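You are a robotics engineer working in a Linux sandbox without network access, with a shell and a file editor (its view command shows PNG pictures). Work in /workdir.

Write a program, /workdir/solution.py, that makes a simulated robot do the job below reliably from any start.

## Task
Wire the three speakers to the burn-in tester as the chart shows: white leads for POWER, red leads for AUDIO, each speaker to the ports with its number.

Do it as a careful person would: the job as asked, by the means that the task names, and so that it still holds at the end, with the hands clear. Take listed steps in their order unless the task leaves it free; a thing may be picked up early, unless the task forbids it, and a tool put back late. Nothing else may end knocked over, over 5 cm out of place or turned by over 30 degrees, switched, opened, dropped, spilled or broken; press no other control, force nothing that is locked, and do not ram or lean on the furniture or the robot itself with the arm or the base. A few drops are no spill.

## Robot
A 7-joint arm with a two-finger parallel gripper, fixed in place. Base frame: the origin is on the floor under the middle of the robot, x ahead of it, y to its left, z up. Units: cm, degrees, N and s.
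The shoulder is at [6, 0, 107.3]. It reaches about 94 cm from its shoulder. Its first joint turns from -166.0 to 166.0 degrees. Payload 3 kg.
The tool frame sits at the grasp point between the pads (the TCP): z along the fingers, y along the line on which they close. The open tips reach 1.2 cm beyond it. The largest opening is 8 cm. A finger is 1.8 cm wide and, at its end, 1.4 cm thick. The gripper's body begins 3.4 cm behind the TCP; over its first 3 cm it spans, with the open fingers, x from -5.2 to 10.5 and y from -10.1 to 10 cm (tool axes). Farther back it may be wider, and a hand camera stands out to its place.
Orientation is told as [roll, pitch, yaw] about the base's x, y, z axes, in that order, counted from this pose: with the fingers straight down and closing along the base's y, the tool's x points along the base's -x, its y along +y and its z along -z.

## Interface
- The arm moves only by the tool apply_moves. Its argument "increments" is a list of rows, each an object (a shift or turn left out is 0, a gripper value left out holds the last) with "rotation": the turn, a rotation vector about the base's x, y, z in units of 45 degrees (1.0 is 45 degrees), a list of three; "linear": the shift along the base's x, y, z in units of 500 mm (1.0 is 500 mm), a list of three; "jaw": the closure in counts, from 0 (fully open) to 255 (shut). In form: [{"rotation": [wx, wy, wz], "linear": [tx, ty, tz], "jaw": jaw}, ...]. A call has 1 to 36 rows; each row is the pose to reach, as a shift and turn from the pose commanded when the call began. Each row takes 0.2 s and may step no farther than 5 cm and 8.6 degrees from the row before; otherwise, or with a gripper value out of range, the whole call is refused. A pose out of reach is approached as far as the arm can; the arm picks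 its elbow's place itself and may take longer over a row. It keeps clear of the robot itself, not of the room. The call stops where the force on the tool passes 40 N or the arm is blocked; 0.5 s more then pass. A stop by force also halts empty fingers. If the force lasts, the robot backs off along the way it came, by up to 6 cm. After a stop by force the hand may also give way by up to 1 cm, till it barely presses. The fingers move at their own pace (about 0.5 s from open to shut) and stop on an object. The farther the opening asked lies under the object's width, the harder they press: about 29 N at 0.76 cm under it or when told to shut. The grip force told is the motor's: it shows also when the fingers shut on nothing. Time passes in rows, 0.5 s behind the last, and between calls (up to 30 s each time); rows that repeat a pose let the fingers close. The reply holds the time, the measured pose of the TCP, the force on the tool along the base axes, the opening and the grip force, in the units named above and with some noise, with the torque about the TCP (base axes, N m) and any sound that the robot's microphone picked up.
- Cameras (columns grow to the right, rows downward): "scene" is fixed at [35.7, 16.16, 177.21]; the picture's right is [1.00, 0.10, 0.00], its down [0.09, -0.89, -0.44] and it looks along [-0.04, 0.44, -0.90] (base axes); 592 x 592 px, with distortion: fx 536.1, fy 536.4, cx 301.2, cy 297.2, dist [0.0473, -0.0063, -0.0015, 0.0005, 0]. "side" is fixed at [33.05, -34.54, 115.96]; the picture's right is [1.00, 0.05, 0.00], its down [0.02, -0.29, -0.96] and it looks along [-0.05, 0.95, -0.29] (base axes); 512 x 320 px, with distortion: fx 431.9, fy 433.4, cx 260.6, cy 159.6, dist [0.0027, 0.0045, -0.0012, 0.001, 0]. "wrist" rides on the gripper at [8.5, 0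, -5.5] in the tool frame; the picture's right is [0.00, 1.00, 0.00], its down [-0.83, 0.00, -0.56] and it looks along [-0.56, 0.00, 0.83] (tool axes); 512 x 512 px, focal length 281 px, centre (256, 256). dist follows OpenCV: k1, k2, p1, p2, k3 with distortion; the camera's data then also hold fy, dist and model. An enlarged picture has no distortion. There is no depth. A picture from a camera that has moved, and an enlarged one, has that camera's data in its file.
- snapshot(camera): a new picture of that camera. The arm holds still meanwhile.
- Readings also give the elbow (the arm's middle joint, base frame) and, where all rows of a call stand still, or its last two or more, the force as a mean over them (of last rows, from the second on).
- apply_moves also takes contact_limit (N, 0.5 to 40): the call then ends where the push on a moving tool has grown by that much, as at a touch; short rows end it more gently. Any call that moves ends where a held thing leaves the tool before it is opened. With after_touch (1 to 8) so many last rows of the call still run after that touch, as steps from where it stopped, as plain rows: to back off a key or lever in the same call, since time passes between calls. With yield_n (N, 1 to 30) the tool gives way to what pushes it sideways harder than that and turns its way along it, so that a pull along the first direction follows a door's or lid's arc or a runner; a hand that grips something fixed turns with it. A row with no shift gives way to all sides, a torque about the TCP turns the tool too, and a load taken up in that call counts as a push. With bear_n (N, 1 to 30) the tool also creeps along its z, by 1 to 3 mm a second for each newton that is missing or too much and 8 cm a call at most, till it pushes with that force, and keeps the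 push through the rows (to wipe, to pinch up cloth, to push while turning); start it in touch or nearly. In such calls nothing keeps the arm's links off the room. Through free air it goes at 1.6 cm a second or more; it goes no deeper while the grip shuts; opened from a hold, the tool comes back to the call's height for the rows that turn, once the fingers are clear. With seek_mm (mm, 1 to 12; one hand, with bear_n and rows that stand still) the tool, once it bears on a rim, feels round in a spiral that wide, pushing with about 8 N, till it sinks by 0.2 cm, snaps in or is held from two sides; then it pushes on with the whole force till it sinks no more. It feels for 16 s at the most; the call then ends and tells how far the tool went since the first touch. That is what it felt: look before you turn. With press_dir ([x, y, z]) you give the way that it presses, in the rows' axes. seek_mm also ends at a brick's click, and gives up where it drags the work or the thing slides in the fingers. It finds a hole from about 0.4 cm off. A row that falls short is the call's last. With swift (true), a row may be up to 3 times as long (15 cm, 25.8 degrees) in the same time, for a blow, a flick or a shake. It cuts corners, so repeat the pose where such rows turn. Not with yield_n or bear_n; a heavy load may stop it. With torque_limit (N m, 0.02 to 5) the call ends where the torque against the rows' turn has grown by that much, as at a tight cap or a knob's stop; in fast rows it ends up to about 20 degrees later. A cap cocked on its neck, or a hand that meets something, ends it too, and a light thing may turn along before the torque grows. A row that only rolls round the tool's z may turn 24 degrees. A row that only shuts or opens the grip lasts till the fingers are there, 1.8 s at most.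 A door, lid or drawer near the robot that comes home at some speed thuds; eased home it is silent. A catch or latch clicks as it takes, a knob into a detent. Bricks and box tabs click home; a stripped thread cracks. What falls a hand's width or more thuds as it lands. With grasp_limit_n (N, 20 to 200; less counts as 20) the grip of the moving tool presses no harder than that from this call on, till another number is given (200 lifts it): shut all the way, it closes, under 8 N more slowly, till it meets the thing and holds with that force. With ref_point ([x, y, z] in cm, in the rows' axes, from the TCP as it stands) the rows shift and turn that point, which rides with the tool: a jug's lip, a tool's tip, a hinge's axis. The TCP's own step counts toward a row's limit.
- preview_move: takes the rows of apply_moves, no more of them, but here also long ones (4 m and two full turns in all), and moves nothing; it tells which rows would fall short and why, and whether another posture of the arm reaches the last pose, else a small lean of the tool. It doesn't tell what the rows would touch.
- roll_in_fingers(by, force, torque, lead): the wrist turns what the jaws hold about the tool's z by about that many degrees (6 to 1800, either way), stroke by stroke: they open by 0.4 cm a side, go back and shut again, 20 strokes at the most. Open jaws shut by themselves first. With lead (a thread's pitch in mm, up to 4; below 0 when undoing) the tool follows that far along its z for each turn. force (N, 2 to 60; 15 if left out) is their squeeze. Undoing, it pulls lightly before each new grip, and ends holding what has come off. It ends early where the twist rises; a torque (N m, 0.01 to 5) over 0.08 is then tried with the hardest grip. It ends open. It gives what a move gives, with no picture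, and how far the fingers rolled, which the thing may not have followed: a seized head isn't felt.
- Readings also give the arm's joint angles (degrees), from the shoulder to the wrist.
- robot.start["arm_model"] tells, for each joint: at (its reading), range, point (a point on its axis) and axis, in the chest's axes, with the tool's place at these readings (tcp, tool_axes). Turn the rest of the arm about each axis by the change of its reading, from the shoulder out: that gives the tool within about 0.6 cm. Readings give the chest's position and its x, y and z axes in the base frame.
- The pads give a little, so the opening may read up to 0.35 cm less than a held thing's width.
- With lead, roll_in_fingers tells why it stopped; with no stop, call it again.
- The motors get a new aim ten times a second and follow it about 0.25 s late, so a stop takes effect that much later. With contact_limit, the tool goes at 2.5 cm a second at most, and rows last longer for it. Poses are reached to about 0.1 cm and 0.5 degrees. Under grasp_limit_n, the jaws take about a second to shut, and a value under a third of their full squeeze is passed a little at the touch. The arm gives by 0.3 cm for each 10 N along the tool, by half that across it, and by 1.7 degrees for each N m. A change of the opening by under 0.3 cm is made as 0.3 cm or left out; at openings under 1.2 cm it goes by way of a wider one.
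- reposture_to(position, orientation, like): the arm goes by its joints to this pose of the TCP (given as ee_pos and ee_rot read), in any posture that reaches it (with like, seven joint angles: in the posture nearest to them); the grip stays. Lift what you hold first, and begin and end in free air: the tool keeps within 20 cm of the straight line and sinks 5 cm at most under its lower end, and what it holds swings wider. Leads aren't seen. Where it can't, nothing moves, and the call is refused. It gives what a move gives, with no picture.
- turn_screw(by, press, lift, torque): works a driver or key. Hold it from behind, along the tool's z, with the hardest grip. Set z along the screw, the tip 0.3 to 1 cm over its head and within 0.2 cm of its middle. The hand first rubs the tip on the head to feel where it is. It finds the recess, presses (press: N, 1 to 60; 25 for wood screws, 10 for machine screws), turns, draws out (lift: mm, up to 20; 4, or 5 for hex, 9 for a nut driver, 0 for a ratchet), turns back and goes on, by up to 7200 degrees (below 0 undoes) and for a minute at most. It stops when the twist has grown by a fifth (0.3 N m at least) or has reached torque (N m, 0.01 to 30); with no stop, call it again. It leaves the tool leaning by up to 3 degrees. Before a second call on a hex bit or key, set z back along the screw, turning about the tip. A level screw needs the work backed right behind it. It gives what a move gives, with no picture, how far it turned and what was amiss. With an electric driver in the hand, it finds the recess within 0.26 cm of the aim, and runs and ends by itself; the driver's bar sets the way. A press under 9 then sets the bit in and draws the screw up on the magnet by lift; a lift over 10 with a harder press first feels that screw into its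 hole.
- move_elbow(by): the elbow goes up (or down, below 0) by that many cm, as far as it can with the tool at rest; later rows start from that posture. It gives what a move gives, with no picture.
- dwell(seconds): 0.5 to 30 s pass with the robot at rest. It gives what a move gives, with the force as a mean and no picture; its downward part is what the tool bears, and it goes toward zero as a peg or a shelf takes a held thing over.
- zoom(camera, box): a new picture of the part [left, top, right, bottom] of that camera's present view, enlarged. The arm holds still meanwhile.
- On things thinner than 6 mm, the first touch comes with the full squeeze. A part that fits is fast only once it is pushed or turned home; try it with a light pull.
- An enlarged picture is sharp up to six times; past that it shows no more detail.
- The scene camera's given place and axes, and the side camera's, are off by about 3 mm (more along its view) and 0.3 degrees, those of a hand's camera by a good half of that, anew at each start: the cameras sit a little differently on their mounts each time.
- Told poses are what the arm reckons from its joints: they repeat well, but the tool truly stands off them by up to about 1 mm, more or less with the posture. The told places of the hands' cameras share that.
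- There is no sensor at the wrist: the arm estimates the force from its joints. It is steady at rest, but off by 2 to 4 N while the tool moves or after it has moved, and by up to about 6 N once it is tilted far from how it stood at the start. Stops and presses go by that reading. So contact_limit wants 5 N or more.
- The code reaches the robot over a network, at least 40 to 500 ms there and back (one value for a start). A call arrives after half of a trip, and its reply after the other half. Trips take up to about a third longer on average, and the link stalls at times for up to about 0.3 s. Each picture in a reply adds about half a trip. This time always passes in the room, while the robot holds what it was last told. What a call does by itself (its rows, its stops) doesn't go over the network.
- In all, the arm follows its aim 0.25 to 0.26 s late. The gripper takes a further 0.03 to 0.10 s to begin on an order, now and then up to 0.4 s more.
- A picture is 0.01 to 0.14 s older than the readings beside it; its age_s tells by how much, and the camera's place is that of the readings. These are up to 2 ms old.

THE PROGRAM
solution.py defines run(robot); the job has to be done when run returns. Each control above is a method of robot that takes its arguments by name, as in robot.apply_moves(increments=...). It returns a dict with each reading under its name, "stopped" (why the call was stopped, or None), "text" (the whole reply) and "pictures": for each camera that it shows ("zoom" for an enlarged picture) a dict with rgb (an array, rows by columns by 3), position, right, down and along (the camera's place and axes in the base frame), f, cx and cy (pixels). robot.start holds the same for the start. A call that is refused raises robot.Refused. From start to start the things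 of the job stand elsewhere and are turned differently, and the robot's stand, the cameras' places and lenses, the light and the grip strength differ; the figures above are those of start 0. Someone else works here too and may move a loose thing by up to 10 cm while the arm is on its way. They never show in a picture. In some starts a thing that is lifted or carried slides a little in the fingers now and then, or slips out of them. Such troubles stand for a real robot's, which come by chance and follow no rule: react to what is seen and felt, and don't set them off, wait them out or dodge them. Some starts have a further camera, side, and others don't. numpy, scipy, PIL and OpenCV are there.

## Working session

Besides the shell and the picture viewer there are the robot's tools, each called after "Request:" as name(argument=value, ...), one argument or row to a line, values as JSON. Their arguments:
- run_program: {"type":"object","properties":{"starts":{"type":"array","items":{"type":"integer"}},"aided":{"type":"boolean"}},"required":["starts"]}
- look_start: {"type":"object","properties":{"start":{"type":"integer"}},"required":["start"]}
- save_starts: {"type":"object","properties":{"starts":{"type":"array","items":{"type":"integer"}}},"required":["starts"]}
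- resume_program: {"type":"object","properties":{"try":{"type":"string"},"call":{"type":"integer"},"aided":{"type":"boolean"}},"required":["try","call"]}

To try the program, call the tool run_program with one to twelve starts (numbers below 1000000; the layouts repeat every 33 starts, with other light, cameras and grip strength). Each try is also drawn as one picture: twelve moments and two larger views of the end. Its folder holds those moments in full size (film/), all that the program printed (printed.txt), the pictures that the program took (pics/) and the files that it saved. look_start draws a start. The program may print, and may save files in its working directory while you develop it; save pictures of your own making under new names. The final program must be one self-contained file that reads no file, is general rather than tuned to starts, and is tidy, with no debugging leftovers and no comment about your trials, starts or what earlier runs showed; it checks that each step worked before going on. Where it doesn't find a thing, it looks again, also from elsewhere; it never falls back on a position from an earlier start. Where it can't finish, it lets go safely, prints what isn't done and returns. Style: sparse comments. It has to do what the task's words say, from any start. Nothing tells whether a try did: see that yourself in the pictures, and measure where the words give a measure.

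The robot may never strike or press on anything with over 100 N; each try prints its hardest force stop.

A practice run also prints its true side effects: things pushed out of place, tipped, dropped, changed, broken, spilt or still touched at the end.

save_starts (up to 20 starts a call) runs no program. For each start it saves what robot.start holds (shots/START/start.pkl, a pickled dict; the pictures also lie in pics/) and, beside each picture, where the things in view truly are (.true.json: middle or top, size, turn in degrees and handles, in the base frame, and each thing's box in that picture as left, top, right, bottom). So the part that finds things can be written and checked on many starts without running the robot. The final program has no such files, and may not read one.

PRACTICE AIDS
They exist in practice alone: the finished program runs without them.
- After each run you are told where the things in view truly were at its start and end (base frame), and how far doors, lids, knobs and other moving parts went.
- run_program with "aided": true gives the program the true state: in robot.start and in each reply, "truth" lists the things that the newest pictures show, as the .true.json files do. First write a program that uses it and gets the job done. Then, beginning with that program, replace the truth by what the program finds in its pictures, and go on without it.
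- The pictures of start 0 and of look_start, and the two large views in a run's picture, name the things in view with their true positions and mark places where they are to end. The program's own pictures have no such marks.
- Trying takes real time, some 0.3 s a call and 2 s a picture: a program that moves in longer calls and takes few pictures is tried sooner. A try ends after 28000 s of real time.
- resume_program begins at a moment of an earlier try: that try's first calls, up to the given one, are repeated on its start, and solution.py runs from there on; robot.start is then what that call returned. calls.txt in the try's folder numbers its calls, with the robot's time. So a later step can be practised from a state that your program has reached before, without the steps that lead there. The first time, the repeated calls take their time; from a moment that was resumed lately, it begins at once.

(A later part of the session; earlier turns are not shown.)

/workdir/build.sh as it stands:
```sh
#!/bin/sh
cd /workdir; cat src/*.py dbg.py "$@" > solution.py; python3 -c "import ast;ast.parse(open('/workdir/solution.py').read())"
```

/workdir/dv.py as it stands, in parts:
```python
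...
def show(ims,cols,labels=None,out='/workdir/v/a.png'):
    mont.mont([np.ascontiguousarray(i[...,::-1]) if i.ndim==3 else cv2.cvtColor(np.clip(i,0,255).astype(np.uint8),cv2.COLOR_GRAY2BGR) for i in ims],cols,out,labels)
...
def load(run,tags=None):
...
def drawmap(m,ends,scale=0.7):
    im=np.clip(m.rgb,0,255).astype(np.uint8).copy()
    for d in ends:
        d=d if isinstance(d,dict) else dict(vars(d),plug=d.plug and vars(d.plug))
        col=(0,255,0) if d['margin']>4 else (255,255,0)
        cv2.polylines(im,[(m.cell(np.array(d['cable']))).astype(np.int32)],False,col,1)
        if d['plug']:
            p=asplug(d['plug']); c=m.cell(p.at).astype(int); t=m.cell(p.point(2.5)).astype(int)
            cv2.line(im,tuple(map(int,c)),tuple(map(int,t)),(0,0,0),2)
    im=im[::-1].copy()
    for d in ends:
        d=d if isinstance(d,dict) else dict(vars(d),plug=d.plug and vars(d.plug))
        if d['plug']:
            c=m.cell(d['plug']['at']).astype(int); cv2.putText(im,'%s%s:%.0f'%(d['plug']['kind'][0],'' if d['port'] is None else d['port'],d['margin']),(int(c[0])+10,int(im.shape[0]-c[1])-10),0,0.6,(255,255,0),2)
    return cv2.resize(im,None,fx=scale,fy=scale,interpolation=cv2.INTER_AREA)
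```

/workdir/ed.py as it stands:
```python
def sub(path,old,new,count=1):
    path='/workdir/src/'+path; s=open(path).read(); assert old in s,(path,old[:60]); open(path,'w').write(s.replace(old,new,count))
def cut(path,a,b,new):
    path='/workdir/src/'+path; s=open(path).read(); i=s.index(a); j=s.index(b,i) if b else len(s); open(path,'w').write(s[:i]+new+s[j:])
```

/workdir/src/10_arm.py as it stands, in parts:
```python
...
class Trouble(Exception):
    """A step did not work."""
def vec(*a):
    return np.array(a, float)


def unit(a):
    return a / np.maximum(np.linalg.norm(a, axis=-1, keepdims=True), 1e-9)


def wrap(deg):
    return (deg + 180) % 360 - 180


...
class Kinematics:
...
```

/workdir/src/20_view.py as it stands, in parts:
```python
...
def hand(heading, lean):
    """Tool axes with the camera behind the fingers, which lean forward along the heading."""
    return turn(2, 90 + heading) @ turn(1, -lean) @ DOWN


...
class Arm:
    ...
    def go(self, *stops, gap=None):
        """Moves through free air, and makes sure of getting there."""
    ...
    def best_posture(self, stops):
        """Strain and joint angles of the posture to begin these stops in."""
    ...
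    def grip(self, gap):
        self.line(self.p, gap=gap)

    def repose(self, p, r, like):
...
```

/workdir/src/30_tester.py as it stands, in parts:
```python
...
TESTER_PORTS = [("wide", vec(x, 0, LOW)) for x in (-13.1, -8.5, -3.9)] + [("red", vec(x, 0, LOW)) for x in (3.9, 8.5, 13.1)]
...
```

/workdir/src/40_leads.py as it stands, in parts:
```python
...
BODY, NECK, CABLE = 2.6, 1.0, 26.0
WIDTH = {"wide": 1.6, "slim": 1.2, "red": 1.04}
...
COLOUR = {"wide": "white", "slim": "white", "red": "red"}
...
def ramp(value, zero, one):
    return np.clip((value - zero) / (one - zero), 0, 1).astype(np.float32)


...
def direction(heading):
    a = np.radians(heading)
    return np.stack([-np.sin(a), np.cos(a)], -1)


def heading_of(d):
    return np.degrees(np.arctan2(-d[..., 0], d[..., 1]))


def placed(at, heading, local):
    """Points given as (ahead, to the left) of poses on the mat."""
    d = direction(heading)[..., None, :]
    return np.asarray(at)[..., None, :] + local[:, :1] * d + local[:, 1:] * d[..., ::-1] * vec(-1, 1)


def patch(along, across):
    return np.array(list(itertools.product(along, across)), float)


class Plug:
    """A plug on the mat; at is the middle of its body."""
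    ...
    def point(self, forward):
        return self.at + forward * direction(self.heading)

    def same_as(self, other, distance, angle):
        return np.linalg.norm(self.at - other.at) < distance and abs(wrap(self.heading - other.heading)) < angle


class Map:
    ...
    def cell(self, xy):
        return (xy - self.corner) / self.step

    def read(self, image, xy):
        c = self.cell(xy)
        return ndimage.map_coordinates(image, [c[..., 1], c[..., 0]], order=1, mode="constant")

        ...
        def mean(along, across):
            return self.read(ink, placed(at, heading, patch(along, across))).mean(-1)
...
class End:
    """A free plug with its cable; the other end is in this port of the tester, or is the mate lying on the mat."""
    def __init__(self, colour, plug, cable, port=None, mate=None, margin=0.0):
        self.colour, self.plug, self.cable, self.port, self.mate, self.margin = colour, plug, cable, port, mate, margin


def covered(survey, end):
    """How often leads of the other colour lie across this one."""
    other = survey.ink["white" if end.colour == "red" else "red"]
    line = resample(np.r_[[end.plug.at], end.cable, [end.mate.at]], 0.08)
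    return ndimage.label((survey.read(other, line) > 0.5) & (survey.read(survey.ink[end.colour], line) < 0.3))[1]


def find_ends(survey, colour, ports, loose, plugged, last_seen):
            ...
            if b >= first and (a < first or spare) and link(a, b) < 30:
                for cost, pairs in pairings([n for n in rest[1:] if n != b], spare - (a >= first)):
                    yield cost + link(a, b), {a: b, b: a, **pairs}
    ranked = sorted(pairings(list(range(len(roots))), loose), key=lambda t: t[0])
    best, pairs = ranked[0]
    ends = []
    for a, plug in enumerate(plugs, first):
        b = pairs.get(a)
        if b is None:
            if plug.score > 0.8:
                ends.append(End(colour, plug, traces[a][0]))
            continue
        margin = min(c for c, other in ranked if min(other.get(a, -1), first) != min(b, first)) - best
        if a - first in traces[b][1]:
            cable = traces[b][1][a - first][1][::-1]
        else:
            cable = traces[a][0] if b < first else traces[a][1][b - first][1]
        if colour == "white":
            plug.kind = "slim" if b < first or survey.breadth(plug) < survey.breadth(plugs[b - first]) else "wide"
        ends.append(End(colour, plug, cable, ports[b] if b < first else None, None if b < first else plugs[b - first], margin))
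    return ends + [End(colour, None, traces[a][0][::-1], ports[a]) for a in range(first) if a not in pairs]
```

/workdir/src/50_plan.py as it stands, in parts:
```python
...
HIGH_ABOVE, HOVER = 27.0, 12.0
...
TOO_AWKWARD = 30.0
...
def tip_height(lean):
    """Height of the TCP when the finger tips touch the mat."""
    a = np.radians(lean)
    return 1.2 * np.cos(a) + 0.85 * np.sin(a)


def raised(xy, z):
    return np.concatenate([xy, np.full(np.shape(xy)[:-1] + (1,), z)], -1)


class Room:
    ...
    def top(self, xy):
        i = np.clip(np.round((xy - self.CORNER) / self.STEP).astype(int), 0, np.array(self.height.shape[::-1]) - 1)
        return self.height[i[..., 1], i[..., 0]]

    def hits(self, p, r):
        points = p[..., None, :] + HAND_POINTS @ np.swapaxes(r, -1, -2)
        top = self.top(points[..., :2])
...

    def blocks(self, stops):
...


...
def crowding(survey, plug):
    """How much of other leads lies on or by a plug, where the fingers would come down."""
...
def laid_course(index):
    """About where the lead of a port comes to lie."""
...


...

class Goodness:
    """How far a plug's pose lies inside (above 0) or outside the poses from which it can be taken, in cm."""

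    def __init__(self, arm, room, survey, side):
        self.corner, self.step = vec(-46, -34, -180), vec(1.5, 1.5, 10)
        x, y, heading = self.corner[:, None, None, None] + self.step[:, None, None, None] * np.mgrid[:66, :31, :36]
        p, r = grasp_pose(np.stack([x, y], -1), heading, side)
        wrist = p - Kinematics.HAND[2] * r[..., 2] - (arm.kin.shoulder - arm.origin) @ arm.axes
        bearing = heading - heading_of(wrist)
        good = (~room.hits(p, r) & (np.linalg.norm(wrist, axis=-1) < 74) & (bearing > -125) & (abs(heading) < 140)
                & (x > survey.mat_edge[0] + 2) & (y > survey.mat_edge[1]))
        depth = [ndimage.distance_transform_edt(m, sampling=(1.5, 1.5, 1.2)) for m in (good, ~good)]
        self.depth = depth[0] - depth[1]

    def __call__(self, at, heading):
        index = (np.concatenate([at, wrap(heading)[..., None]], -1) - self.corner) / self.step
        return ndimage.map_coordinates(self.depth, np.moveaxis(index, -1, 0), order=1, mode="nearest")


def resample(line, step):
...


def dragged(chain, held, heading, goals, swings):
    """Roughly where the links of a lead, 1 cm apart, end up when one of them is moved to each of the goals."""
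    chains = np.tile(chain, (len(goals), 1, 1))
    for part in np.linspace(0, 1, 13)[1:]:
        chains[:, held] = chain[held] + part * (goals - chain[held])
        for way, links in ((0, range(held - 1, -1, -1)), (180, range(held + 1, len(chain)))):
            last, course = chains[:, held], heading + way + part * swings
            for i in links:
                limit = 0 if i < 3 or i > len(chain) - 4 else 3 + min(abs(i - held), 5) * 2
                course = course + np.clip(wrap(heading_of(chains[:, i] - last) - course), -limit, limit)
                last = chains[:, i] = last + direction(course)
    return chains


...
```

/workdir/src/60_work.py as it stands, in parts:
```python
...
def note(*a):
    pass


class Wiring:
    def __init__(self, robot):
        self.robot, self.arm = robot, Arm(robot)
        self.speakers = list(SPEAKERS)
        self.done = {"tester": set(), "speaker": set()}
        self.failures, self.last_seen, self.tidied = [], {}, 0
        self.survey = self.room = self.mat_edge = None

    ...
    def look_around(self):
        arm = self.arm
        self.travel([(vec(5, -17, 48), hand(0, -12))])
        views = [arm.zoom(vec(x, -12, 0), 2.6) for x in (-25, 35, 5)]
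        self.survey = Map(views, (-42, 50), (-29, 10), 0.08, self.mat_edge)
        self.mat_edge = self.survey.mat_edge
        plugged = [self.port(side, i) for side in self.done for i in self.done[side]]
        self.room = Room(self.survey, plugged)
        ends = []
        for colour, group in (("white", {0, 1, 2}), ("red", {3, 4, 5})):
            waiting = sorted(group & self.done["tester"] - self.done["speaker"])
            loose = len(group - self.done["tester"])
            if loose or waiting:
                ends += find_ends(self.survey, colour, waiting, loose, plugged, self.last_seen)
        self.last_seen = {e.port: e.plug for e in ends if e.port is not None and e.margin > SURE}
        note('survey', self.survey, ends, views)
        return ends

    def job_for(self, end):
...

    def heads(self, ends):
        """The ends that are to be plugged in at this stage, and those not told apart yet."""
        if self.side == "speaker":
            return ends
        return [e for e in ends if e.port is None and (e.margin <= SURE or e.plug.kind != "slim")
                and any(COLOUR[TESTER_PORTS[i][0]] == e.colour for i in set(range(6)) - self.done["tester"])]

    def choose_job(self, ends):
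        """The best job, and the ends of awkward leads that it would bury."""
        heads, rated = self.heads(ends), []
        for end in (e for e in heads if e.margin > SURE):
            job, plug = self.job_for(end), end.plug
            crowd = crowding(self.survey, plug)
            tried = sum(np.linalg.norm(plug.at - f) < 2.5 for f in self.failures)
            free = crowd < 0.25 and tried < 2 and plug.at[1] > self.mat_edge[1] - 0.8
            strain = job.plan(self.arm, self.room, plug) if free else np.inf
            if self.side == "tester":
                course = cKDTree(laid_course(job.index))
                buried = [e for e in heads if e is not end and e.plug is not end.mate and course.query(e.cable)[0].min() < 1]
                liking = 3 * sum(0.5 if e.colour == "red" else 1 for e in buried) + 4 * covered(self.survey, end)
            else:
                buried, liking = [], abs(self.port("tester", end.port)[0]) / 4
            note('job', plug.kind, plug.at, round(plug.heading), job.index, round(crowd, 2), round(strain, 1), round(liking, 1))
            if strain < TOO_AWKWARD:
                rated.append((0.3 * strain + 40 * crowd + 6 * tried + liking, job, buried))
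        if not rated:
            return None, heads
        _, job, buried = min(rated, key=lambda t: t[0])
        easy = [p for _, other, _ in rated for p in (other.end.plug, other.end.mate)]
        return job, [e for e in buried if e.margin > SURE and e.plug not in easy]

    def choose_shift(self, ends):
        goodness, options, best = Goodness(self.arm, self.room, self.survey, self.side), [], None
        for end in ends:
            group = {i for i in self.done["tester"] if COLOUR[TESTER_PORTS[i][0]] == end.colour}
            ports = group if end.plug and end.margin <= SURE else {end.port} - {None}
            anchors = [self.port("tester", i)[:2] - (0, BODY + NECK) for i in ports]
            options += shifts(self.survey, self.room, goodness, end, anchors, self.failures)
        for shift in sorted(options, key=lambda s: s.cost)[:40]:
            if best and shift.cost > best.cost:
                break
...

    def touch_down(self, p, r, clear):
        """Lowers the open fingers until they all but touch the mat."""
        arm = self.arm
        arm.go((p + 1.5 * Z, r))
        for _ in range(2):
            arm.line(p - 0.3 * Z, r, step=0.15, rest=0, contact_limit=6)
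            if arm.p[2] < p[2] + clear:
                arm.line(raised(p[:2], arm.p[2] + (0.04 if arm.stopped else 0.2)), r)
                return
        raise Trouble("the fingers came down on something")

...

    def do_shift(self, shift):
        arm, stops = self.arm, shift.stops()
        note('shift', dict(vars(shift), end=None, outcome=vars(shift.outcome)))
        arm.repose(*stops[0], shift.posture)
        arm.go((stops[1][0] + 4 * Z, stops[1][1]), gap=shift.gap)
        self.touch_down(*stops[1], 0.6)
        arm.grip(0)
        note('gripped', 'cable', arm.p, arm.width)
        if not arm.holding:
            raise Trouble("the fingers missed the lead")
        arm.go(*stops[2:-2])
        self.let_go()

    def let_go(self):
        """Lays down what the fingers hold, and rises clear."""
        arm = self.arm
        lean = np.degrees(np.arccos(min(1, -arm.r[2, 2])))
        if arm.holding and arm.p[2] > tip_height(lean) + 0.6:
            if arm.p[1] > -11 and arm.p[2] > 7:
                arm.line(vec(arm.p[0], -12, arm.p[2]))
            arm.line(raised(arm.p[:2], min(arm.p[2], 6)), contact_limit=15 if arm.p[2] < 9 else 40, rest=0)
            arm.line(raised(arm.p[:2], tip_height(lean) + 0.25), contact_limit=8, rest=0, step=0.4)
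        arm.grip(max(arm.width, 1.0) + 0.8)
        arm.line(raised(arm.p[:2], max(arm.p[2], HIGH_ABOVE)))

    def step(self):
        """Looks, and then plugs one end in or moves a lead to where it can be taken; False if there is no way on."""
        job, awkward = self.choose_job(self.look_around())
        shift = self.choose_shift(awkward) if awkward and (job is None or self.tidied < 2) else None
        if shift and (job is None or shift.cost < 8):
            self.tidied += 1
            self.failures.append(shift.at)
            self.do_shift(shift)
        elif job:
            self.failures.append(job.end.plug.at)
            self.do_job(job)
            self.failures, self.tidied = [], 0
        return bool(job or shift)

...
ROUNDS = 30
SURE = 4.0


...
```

View /workdir/v/a.png

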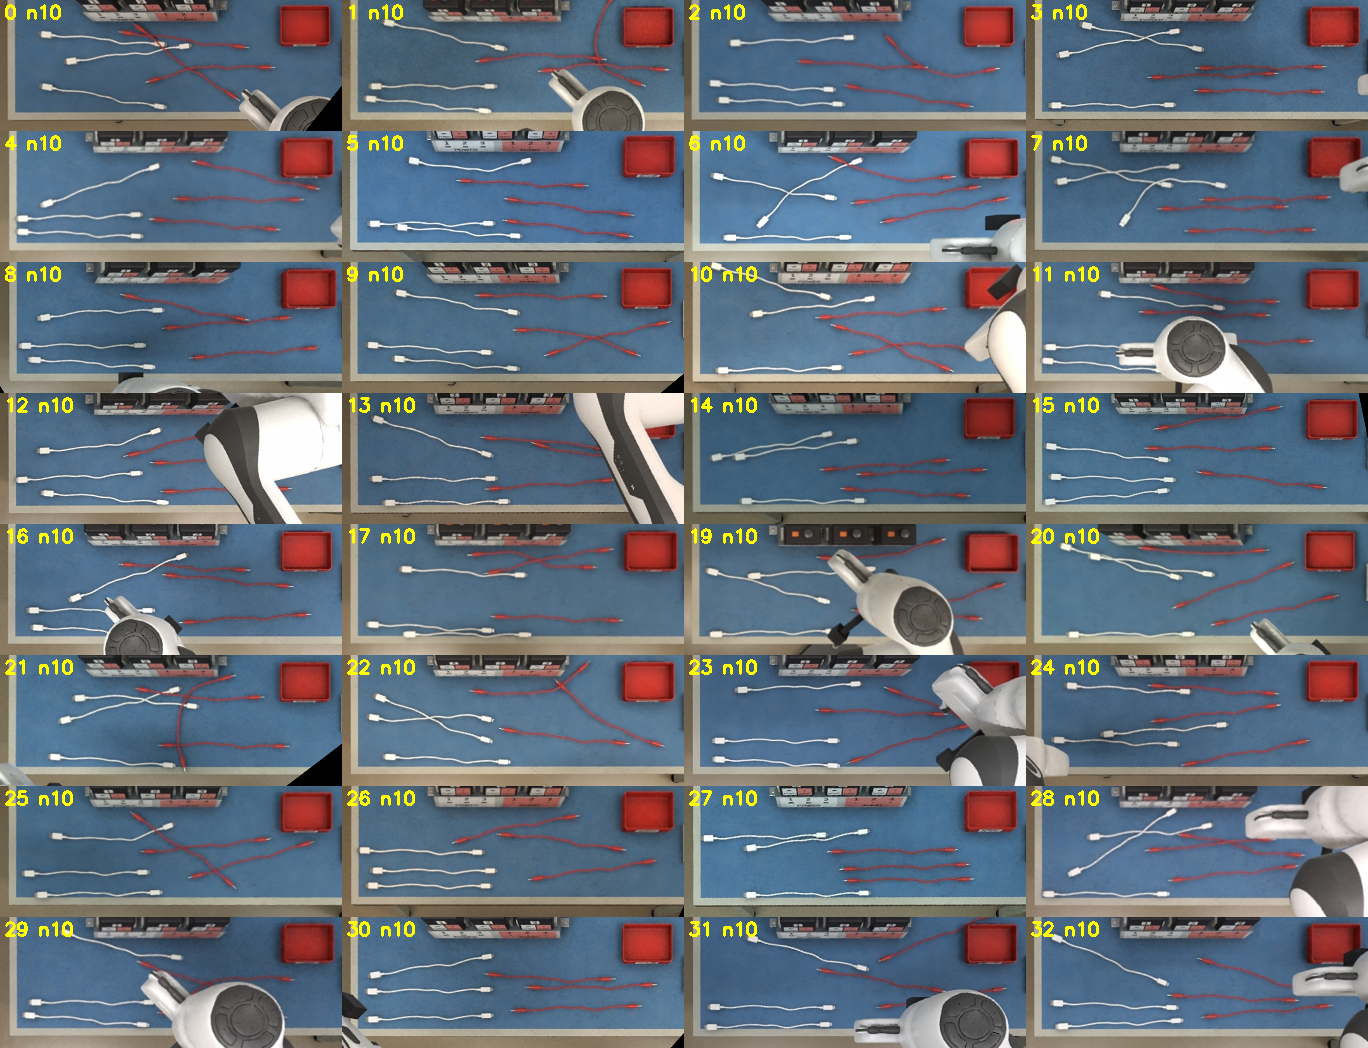

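```bash
cd /workdir && cat ed.py && python3 - <<'E'
from ed import *
s=open('src/50_plan.py').read()
i=s.index('def dragged(')
s=s[:i]+'''def resting_shapes(port):
    """Natural ways for a loose lead to lie, or one that comes from this port: points 1 cm apart, from the plug back."""
    if port is None:
        x, y, heading = np.mgrid[-20:31:2.5, -21:-7:2, -120:121:15].reshape(3, -1)
        return placed(np.c_[x, y], heading, patch(-np.arange(31), [0]))
    bend, middle = np.mgrid[-140:141:14, 7:20:2].reshape(2, -1, 1)
    courses = 180 + bend * ramp(np.arange(28), middle - 7, middle + 7)
    return (root(port) + np.cumsum(direction(courses), 1))[:, ::-1]


def root(port):
    return TESTER_PORTS[port][1][:2] - (0, BODY + NECK)


class Hold:
    """A grip on a lead, so many cm from a plug; the course is the cable's way toward that plug once it is gripped."""

    def __init__(self, cost, link, at, course, flip, lean, gap):
        self.cost, self.link, self.at, self.course, self.flip, self.lean, self.gap = cost, link, at, course, flip, lean, gap

    def pose(self, xy, height=0.0, swing=0.0):
        return raised(xy, tip_height(self.lean) + height), hand(self.course + self.flip + swing, self.lean)


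class Shift:
    """Lifting a lead and laying it down in a new shape, in which its plug can be taken."""

    def __init__(self, cost, end, hold, shape, swing, tied, outcome):
        self.cost, self.end, self.hold, self.outcome, self.posture = cost, end, hold, outcome, None
        at, goal, length = hold.at, shape[hold.link], len(shape) - hold.link
        clear = vec(at[0], min(at[1], -12.5))
        if tied:
            lift = min(9, length / 3)
            way = [(at, 2.5, 0), ((at + clear) / 2, lift, 0), ((clear + goal) / 2, lift, swing / 2), (goal, lift, swing)]
        else:
            tail, ahead = shape[-1], unit(goal - shape[-1])
            way = [(at, 2.5, 0), (clear, 5, 0), (clear, 0.7 * length, 0), ((clear + tail + 7 * ahead) / 2, length + 1, swing / 2)]
            way += [(tail + d * ahead, z, swing) for d, z in ((7, length + 1), (9, length - 6), (0.62 * length, 0.5 * length))]
        way = [(at, HIGH_ABOVE, 0), (at, 0, 0)] + way + [(goal, 2.5, swing), (goal, 0, swing), (goal, HIGH_ABOVE, swing)]
        self.stops = [hold.pose(*stop) for stop in way]


class ShiftPlanner:
    def __init__(self, arm, room, survey, ends, side, failures):
        self.arm, self.room, self.survey, self.ends, self.failures = arm, room, survey, ends, failures
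        self.goodness = Goodness(arm, room, survey, side)

    def strangers(self, end):
        """What other leads cover of the mat, and what those cover that may be plugged in."""
        survey, own = self.survey, [p for p in (end.plug, end.mate) if p]
        inked = np.c_[survey.x[::2, ::2].ravel(), survey.y[::2, ::2].ravel()][survey.leads[::2, ::2].ravel() > 0.6]
        inked = inked[cKDTree(resample(end.line, 0.2)).query(inked)[0] > 0.45]
        for plug in own:
            local = (inked - plug.at) @ np.c_[direction(plug.heading), direction(plug.heading + 90)]
            inked = inked[(abs(local[:, 0] - 0.3) > 2.7) | (abs(local[:, 1]) > WIDTH[plug.kind] / 2 + 0.35)]
        others = [e for e in self.ends if e is not end and e.plug not in own]
        lines = [np.concatenate([[(99, 99)]] + [resample(e.line, 0.2) for e in group])
                 for group in (others, [e for e in others if not e.loose])]
        return cKDTree(np.r_[inked, lines[0]]), cKDTree(lines[1])

    def holds(self, chain, plug, others, tied_others):
        courses = np.unwrap(heading_of(chain[:-1] - chain[1:])[::-1] % 360, period=360)[::-1]
        for link in [0] * (plug is not None) + [4, 5, 6, 7, 8, 10, 12, 14, 16, 18]:
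            if link > len(chain) - 9:
                break
            at, course = chain[link], courses[max(link - 1, 0):link + 1].mean()
            if link and self.survey.read(self.survey.leads, at[None])[0] < 0.5 or at[1] < self.survey.mat_edge[1] - 1.5:
                continue
            found, tried = [], sum(np.linalg.norm(at - f) < 2.5 for f in self.failures)
            for flip, askew, lean in itertools.product((0, 180), (0, 25, -25, 45, -45)[:5 if link else 3], (0, 15, 30)):
                gap = (0.4 if link else WIDTH[plug.kind]) + 1.2 + abs(askew) / 22
                feet = placed(at, course + askew, patch((-0.8, 0, 0.8), np.linspace(-gap / 2 - 1.3, gap / 2 + 1.3, 15)))
                cost = (0.3 * link + abs(askew) / 20 + lean / 20 + 3 * tried + 6 * (others.query(feet)[0].min() < 0.3)
                        + 30 * (tied_others.query(feet)[0].min() < 0.4))
                hold = Hold(cost, link, at, course + askew, flip, lean, gap)
                if not self.room.hits(*hold.pose(at)) and within_reach(self.arm, *hold.pose(at)):
                    found.append(hold)
            for flip in (0, 180):
                yield from sorted((h for h in found if h.flip == flip), key=lambda h: h.cost)[:2]

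    def options(self, end, ports):
        """Shifts of a lead that may come from any of these ports, or is loose if there are none."""
        others, tied_others = self.strangers(end)
        chain = resample(end.line, 1.0)
        shapes = np.concatenate([resting_shapes(port) for port in ports or [None]])
        at, heading = shapes[:, 0], heading_of(shapes[:, 0] - shapes[:, 2])
        depth, space = self.goodness(at, heading), others.query(shapes)[0]
        plugs = cKDTree([e.plug.at for e in self.ends if e.plug and e.plug not in (end.plug, end.mate)] + [(99, 99)])
        clutter = (0.04 * (space < 1).sum(1) + 0.3 * (plugs.query(shapes)[0] < 2.5).sum(1)
                   + np.maximum(0, self.survey.mat_edge + (1.5 if ports else 4) - shapes).sum((1, 2))
                   + (self.room.top(shapes[:, :26 if ports else None]) > 0).sum(1))
        ways = [(chain, shapes, end.plug, 0.0)] + [(chain[::-1], shapes[:, ::-1], end.mate, 2.5)] * (not ports and end.mate is not None)
        for chain, shapes, plug, unsure in ways:
            for hold in self.holds(chain, plug, others, tied_others):
                doubt, goals = unsure + 0.2 * hold.link, shapes[:, hold.link]
                course = heading_of(shapes[:, max(hold.link - 1, 0)] - shapes[:, hold.link + 1])
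                swings = course % 360 - hold.course if ports else wrap(course - hold.course)
                cost = (hold.cost + unsure + clutter + np.maximum(0, 3.5 + doubt - depth) + abs(swings) / 80
                        + 1.5 * np.maximum(0, 3.2 + doubt / 2 - space[:, :3].min(1)) + 0.03 * np.linalg.norm(goals - hold.at, axis=1))
                for port in ports:
                    cost += 99 * (np.linalg.norm(goals - root(port), axis=1) > 25.5 - hold.link * 0.9)
                best = np.argsort(cost)[:150]
                pose = hold.pose(goals[best], 0, swings[best])
                best = best[~self.room.hits(*pose) & within_reach(self.arm, *pose) & (cost[best] < 90)]
                for i in best[[k for k in (0, 3, 10, 30) if k < len(best)]]:
                    yield Shift(cost[i], end, hold, shapes[i], swings[i], bool(ports), Plug("red", at[i], heading[i]))
'''
s=s.replace('''class Goodness:''','''def wrist_place(arm, p, r):
    """Where the wrist is, from the shoulder."""
    return p - Kinematics.HAND[2] * r[..., 2] - (arm.kin.shoulder - arm.origin) @ arm.axes


def within_reach(arm, p, r):
    return np.linalg.norm(wrist_place(arm, p, r), axis=-1) < 74


class Goodness:''')
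s=s.replace('''        wrist = p - Kinematics.HAND[2] * r[..., 2] - (arm.kin.shoulder - arm.origin) @ arm.axes
        bearing = heading - heading_of(wrist)
        good = (~room.hits(p, r) & (np.linalg.norm(wrist, axis=-1) < 74) & (bearing''','''        bearing = heading - heading_of(wrist_place(arm, p, r))
        good = (~room.hits(p, r) & within_reach(arm, p, r) & (bearing''')
open('src/50_plan.py','w').write(s)

s=open('src/40_leads.py').read()
s=s.replace('''        self.colour, self.plug, self.cable, self.port, self.mate, self.margin = colour, plug, cable, port, mate, margin
''','''        self.colour, self.plug, self.port, self.mate = colour, plug, port, mate
        self.line = np.array([plug.at] * bool(plug) + list(cable) + ([mate.at] if mate else []))
        self.margin, self.sure = margin, margin > 4
        self.loose = self.sure and port is None
'''.replace('[plug.at] * bool(plug)','([plug.at] if plug else [])'))
s=s.replace('''    line = resample(np.r_[[end.plug.at], end.cable, [end.mate.at]], 0.08)''','''    line = resample(end.line, 0.08)''')
s=s.replace('''        if b is None:
            if plug.score > 0.8:
                ends.append(End(colour, plug, traces[a][0]))
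            continue
        margin = min(c for c, other in ranked if min(other.get(a, -1), first) != min(b, first)) - best
''','''        margin = min([c for c, other in ranked if min(other.get(a, first), first) != min(pairs.get(a, first), first)] + [best + 30]) - best
        if b is None:
            if plug.score > 0.8:
                plug.kind = plug.kind if colour == "red" else "slim" if slimness[a - first] > 0.5 else "wide"
                ends.append(End(colour, plug, traces[a][0], margin=margin * (loose > 0 and all(p in pairs for p in range(first)))))
            continue
''')
open('src/40_leads.py','w').write(s)

s=open('src/60_work.py').read()
a=s.index('    def heads(self'); b=s.index('    def touch_down(')
s=s[:a]+'''    def heads(self, ends):
        """The ends that are to be plugged in at this stage, and those not told apart yet."""
        if self.side == "speaker":
            return ends
        return [e for e in ends if e.port is None and not (e.sure and e.plug.kind == "slim" and e.mate)
                and any(COLOUR[TESTER_PORTS[i][0]] == e.colour for i in set(range(6)) - self.done["tester"])]

    def choose_job(self, heads):
        """The best job, and the ends of awkward leads that it would bury."""
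        rated, easy = [], []
        for end in (e for e in heads if e.sure):
            job, plug = self.job_for(end), end.plug
            if self.side == "tester" and plug.kind == "slim":
                continue
            crowd = crowding(self.survey, plug)
            tried = sum(np.linalg.norm(plug.at - f) < 2.5 for f in self.failures)
            strain = job.plan(self.arm, self.room, plug) if plug.at[1] > self.mat_edge[1] - 0.8 else np.inf
            if self.side == "tester":
                course = cKDTree(laid_course(job.index))
                buried = [e for e in heads if e is not end and e.plug is not end.mate and course.query(e.line)[0].min() < 1]
                liking = 3 * sum(0.5 if e.colour == "red" else 1 for e in buried) + 4 * covered(self.survey, end)
            else:
                buried, liking = [], abs(self.port("tester", end.port)[0]) / 4
            if self.on_top and plug.same_as(self.on_top, 8, 60):
                buried, liking = [], -20
            note('job', plug.kind, plug.at, round(plug.heading), job.index, round(crowd, 2), round(strain, 1), round(liking, 1))
            if strain < TOO_AWKWARD:
                easy += [plug, end.mate]
                if crowd < 0.25 and tried < 2:
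                    rated.append((0.3 * strain + 40 * crowd + 6 * tried + liking, job, buried))
        if not rated:
            return None, heads
        _, job, buried = min(rated, key=lambda t: t[0])
        return job, [e for e in buried if e.loose and e.plug not in easy]

    def choose_shift(self, ends, awkward, worth):
        planner, options, best = ShiftPlanner(self.arm, self.room, self.survey, ends, self.side, self.failures), [], None
        for end in awkward:
            group = [i for i in self.done["tester"] - self.done["speaker"] if COLOUR[TESTER_PORTS[i][0]] == end.colour]
            options += planner.options(end, [] if end.loose else [end.port] if end.sure or not end.plug else group)
        for shift in sorted(options, key=lambda s: s.cost)[:200]:
            if shift.cost > (best.cost - 1 if best else worth):
                break
            if self.room.blocks(shift.stops):
                continue
            strain, shift.posture = self.arm.best_posture(shift.stops)
            if strain < TOO_AWKWARD:
                shift.cost += 0.15 * strain + min(8, 0.1 * self.job_for(shift.end).plan(self.arm, self.room, shift.outcome))
                best = shift if best is None or shift.cost < best.cost else best
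        return best

'''+s[b:]
a=s.index('    def do_shift(self'); b=s.index('    def let_go(')
s=s[:a]+'''    def do_shift(self, shift):
        arm, stops = self.arm, shift.stops
        note('shift', shift.cost, vars(shift.hold), stops[-2][0], shift.outcome.at, shift.outcome.heading)
        arm.repose(*stops[0], shift.posture)
        arm.go((stops[1][0] + 4 * Z, stops[1][1]), gap=shift.hold.gap)
        self.touch_down(*stops[1], 0.6)
        arm.grip(0)
        note('gripped', 'cable', arm.p, arm.width)
        if not arm.holding:
            raise Trouble("the fingers missed the lead")
        arm.go(*stops[2:-2])
        self.let_go()

'''+s[b:]
a=s.index('        job, awkward = self.choose_job('); b=s.index('        elif job:')
s=s[:a]+'''        ends = self.look_around()
        job, awkward = self.choose_job(self.heads(ends))
        shift = self.choose_shift(ends, awkward, 10 if job else 90) if awkward and (job is None or self.tidied < 2) else None
        self.on_top = shift and shift.outcome
        if shift:
            self.tidied += 1
            self.failures.append(shift.hold.at)
            self.do_shift(shift)
'''+s[b:]
s=s.replace("self.survey = self.room = self.mat_edge = None","self.survey = self.room = self.mat_edge = self.on_top = None")
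s=s.replace("e.port is not None and e.margin > SURE","e.port is not None and e.sure").replace("SURE = 4.0\n","")
open('src/60_work.py','w').write(s)
E
sed -i "s/np.array(d\['cable'\])/np.array(d.get('line',d.get('cable')))/" dv.py
cat > e10.py <<'E'
from dv import *
import dv
class FR: Refused=Exception
def state(run,e):
    k=int(run.split('start')[1]); r=FR(); r.start=pickle.load(open('shots/%d/start.pkl'%(k%33),'rb')); w=Wiring(r); w.arm.origin,w.arm.axes=e['origin'],e['axes']; w.arm.q=e['q']; w.arm.kin.shoulder=e['shoulder']
    w.done=e['done']; w.mat_edge=e['mat_edge']; views=list(e['a'][2]); w.travel=lambda s:None; it=iter(views); w.arm.zoom=lambda *a:next(it)
    return w
def plan(run,e):
    w=state(run,e); t=time.time(); ends=w.look_around(); t1=time.time(); job,aw=w.choose_job(w.heads(ends)); t2=time.time()
    s=w.choose_shift(ends,aw,10 if job else 90) if aw else None
    im=drawmap(w.survey,ends,1.0); m=w.survey; c=lambda p:(int(m.cell(p[:2])[0]),int(im.shape[0]-m.cell(p[:2])[1]))
    if s:
        cv2.polylines(im,[np.array([c(p) for p,_ in s.stops])],False,(255,0,255),2); cv2.circle(im,c(s.hold.at),10,(0,0,0),3)
        cv2.arrowedLine(im,c(s.outcome.point(-3)),c(s.outcome.point(2)),(0,0,0),3)
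    elif job: cv2.circle(im,c(job.end.plug.at),22,(0,255,0),3)
    print(run,e['n'],job and (job.end.plug.at.round(),job.index),len(aw),s and ('%.1f'%s.cost,s.hold.link,s.hold.flip,s.hold.lean,'%.1f'%s.hold.cost),'%.1f %.1f %.1f'%(t1-t,t2-t1,time.time()-t2))
    return cv2.resize(im,None,fx=.4,fy=.4,interpolation=cv2.INTER_AREA)
if __name__=='__main__':
    ims=[];lab=[]
    for a in sys.argv[1:]:
        run,idx=a.split(':'); L=load(run,['survey'])
        for i in eval('[%s]'%idx): ims.append(plan(run,L[i])); lab.append(run[9:]+':%d'%i)
    show(ims,3,lab)
E
python3 e10.py 015_start7:0,2,3,5,6 015_start21:0 015_start20:0,1,7,8,10 015_start31:0 015_start0:0 015_start10:2 015_start6:0
```

```text
def sub(path,old,new,count=1):
    path='/workdir/src/'+path; s=open(path).read(); assert old in s,(path,old[:60]); open(path,'w').write(s.replace(old,new,count))
def cut(path,a,b,new):
    path='/workdir/src/'+path; s=open(path).read(); i=s.index(a); j=s.index(b,i) if b else len(s); open(path,'w').write(s[:i]+new+s[j:])
015_start7 1 (array([ -4., -15.]), 5) 0 None 1.4 0.5 0.0
015_start7 37 (array([-15., -18.]), 1) 1 None 1.8 0.5 0.9
015_start7 60 (array([ 34., -21.]), 5) 0 None 1.7 0.5 0.0
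015_start7 98 (array([ 33., -16.]), 4) 0 None 1.7 0.3 0.0
015_start7 106 None 5 ('7.0', 0, 0, 0, '6.0') 1.8 0.4 3.0
015_start21 1 (array([  3., -19.]), 5) 2 ('4.9', 7, 0, 0, '2.1') 1.6 0.5 1.5
015_start20 1 (array([  0., -16.]), 5) 0 None 1.7 0.4 0.0
015_start20 31 (array([-31.,  -0.]), 0) 1 None 1.6 0.2 1.1
015_start20 136 None 1 ('8.1', 0, 180, 15, '0.8') 1.3 0.0 2.1
015_start20 139 None 2 ('4.5', 4, 0, 0, '1.2') 1.6 0.1 2.3
015_start20 149 None 2 ('39.2', 0, 180, 0, '37.2') 1.6 0.1 2.5
015_start31 1 (array([-34., -18.]), 0) 1 None 1.2 0.3 0.9
015_start0 1 (array([ -0., -16.]), 5) 2 ('1.7', 0, 0, 0, '0.0') 1.7 0.4 1.2
015_start10 56 (array([-32., -24.]), 0) 1 ('0.7', 0, 0, 0, '0.0') 1.4 0.1 1.0
015_start6 1 (array([-33.,  -6.]), 0) 0 None 1.3 0.4 0.0
```

View /workdir/v/a.png

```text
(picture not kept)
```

```bash
cd /workdir && cat > e11.py <<'E'
from e10 import *
for a in sys.argv[1:]:
    run,i=a.split(':'); e=load(run,['survey'])[int(i)]; w=state(run,e); ends=w.look_around(); job,aw=w.choose_job(w.heads(ends))
    pl=ShiftPlanner(w.arm,w.room,w.survey,ends,w.side,[]); print(a,'shoulder',(w.arm.kin.shoulder-w.arm.origin)@w.arm.axes)
    for end in aw[:1]:
        print(end.plug.at,end.plug.heading); O=sorted(pl.options(end,[]),key=lambda s:s.cost); print(len(O))
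        for s in O[:40:4]:
            h=s.hold; print(' %.1f hold %.1f link %d flip %d lean %d'%(s.cost,h.cost,h.link,h.flip,h.lean),h.at,round(h.course),s.outcome.at,round(s.outcome.heading),w.room.blocks(s.stops),'%.0f'%w.arm.best_posture(s.stops)[0],'%.0f'%w.arm.best_posture(s.stops[:3])[0])
E
python3 e11.py 015_start7:2 015_start20:1 015_start31:0
```

```text
015_start7:2 shoulder [ 24.27 -68.46  33.14]
[-34.12  -2.11] 76.88454372560278
56
 12.9 hold 5.2 link 5 flip 180 lean 30 [-10.06  -7.79] 221 [-10. -19.] 90 False 1 1
 19.1 hold 5.2 link 5 flip 180 lean 30 [-10.06  -7.79] 221 [ 30. -19.] -90 False 2 1
 49.4 hold 41.1 link 7 flip 0 lean 15 [-12.05  -7.68] 315 [-10. -19.] 90 False 2 1
 50.0 hold 44.4 link 18 flip 0 lean 15 [-16.78  -6.4 ] 17 [-10. -19.] 90 False 2 2
 51.3 hold 41.1 link 7 flip 0 lean 15 [-12.05  -7.68] 315 [-10. -21.] 105 False 2 1
 51.9 hold 41.4 link 8 flip 0 lean 15 [-13.05  -7.71] 312 [-10. -21.] 105 False 2 1
 52.8 hold 45.1 link 18 flip 0 lean 30 [-16.78  -6.4 ] 17 [ -2.5 -19. ] 90 False 5 2
 53.0 hold 42.6 link 12 flip 180 lean 15 [-16.78  -6.4 ] 197 [-10. -19.] 90 False 2 2
 53.7 hold 44.4 link 18 flip 0 lean 15 [-16.78  -6.4 ] 17 [-12.5 -19. ] 90 False 2 2
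 54.4 hold 45.1 link 18 flip 0 lean 30 [-16.78  -6.4 ] 17 [-12.5 -19. ] 90 False 3 2
015_start20:1 shoulder [ 23.28 -60.19  33.17]
[-22.99  -2.85] 85.13759462320127
44
 9.7 hold 9.2 link 4 flip 180 lean 15 [-19.05  -3.54] 104 [-20. -19.] 105 False 61 42
 10.2 hold 9.5 link 5 flip 180 lean 15 [-18.07  -3.72] 109 [-12.5 -17. ] 90 False 55 32
 10.7 hold 9.2 link 4 flip 180 lean 15 [-19.05  -3.54] 104 [  2.5 -17. ] 105 False 49 42
 11.7 hold 10.9 link 4 flip 180 lean 30 [-19.05  -3.54] 124 [-20. -19.] 105 False 100 37
 12.2 hold 11.2 link 5 flip 180 lean 30 [-18.07  -3.72] 129 [-12.5 -17. ] 90 False 95 32
 12.7 hold 10.9 link 4 flip 180 lean 30 [-19.05  -3.54] 124 [  2.5 -17. ] 105 False 59 37
 13.2 hold 11.8 link 7 flip 180 lean 30 [-16.07  -3.73] 136 [-12.5 -17. ] 90 False 90 21
 18.6 hold 15.1 link 18 flip 0 lean 30 [-5.33 -5.82] 26 [-20. -17.] 90 False 3 1
 19.2 hold 15.1 link 18 flip 0 lean 30 [-5.33 -5.82] 26 [-10. -19.] 90 False 3 1
 20.3 hold 15.1 link 18 flip 0 lean 30 [-5.33 -5.82] 26 [  0. -17.] 105 False 8 1
015_start31:0 shoulder [ 29.   -58.58  33.11]
[-23.8    0.03] 72.7192885102225
16
 15.3 hold 9.1 link 18 flip 0 lean 30 [-6.57 -4.8 ] 17 [  2.5 -19. ] 90 False 25 1
 16.9 hold 6.8 link 10 flip 180 lean 30 [-4.77 -5.67] 205 [  2.5 -19. ] 90 False 3 1
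 18.3 hold 7.3 link 12 flip 180 lean 30 [-6.57 -4.8 ] 197 [  2.5 -19. ] 90 False 3 1
 19.7 hold 6.8 link 10 flip 180 lean 30 [-4.77 -5.67] 205 [ -5. -15.] 90 False 3 1
```

```bash
cd /workdir && python3 - <<'E'
from ed import *
cut('50_plan.py','def within_reach(','class Goodness','''def stretch(arm, p, r):
    """How far the arm has to reach at the least, from its shoulder to its wrist joint."""
    x, y, z = np.moveaxis((wrist_place(arm, p, r)[..., None, :] @ r)[..., 0, :], -1, 0)
    return np.hypot(np.hypot(x, y) + Kinematics.HAND[0], z)


''')
sub('50_plan.py','within_reach(arm, p, r) & (bearing','(stretch(arm, p, r) < 66.5) & (bearing')
sub('50_plan.py','within_reach(self.arm, *hold.pose(at))','stretch(self.arm, *hold.pose(at)) < 71')
sub('50_plan.py','within_reach(self.arm, *pose)','(stretch(self.arm, *pose) < 69)')
sub('60_work.py','''        for end in awkward:
            group =''','''        stuck = [e.plug.at for e in awkward if e.plug]
        in_the_way = [e for e in ends if not e.loose and e not in awkward and stuck and cKDTree(e.line).query(stuck)[0].min() < 2.5]
        for end in awkward + in_the_way:
            group =''')
sub('60_work.py','''            options += planner.options(end, [] if end.loose else [end.port] if end.sure or not end.plug else group)
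''','''            ports = [] if end.loose else [end.port] if end.sure or not end.plug else group
            options += planner.options(end, ports, 6 * (end in in_the_way))
''')
sub('60_work.py','''                shift.cost += 0.15 * strain + min(8, 0.1 * self.job_for(shift.end).plan(self.arm, self.room, shift.outcome))
''','''                after = self.job_for(shift.end).plan(self.arm, self.room, shift.outcome) if shift.end in awkward else 0
                shift.cost += 0.15 * strain + min(8, 0.1 * after)
''')
sub('50_plan.py','def options(self, end, ports):','def options(self, end, ports, toll):')
sub('50_plan.py','cost = (hold.cost + unsure + clutter','cost = (toll + hold.cost + unsure + clutter')
E
sed -i 's/pl.options(end,\[\])/pl.options(end,[],0)/; s/O\[:40:4\]/O[:16:4]/' e11.py; python3 e11.py 015_start7:2 015_start20:1 015_start31:0; python3 e10.py 015_start20:10; ./build.sh
```

```text
015_start7:2 shoulder [ 24.27 -68.46  33.14]
[-34.12  -2.11] 76.88454372560278
144
 4.7 hold 3.0 link 5 flip 0 lean 30 [-29.28  -3.3 ] 84 [-10. -19.] 90 False 9 9
 6.6 hold 4.5 link 6 flip 0 lean 30 [-28.28  -3.36] 62 [-10. -19.] 90 False 6 6
 7.8 hold 3.0 link 5 flip 0 lean 30 [-29.28  -3.3 ] 84 [ -5. -19.] 105 False 9 9
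 8.8 hold 4.5 link 6 flip 0 lean 30 [-28.28  -3.36] 62 [ -2.5 -19. ] 90 False 6 6
015_start20:1 shoulder [ 23.28 -60.19  33.17]
[-22.99  -2.85] 85.13759462320127
56
 6.5 hold 6.0 link 0 flip 0 lean 0 [-22.99  -2.85] 81 [-20. -17.] 90 False 2 2
 6.8 hold 6.0 link 0 flip 0 lean 0 [-22.99  -2.85] 81 [-15. -17.] 105 False 2 2
 7.3 hold 6.8 link 0 flip 180 lean 15 [-22.99  -2.85] 81 [-20. -17.] 90 False 16 16
 9.7 hold 9.2 link 4 flip 180 lean 15 [-19.05  -3.54] 104 [-20. -19.] 105 False 61 42
015_start31:0 shoulder [ 29.   -58.58  33.11]
[-23.8    0.03] 72.7192885102225
28
 0.9 hold 0.0 link 0 flip 0 lean 0 [-23.8    0.03] 71 [-20. -15.] 90 False 106 103
 2.0 hold 1.2 link 0 flip 180 lean 0 [-23.8    0.03] 96 [-20. -15.] 90 False inf inf
 3.0 hold 0.0 link 0 flip 0 lean 0 [-23.8    0.03] 71 [  2.5 -19. ] 90 False 106 103
 15.3 hold 9.1 link 18 flip 0 lean 30 [-6.57 -4.8 ] 17 [  2.5 -19. ] 90 False 25 1
015_start20 149 None 2 ('14.4', 0, 0, 0, '7.2') 1.4 0.1 1.5
```

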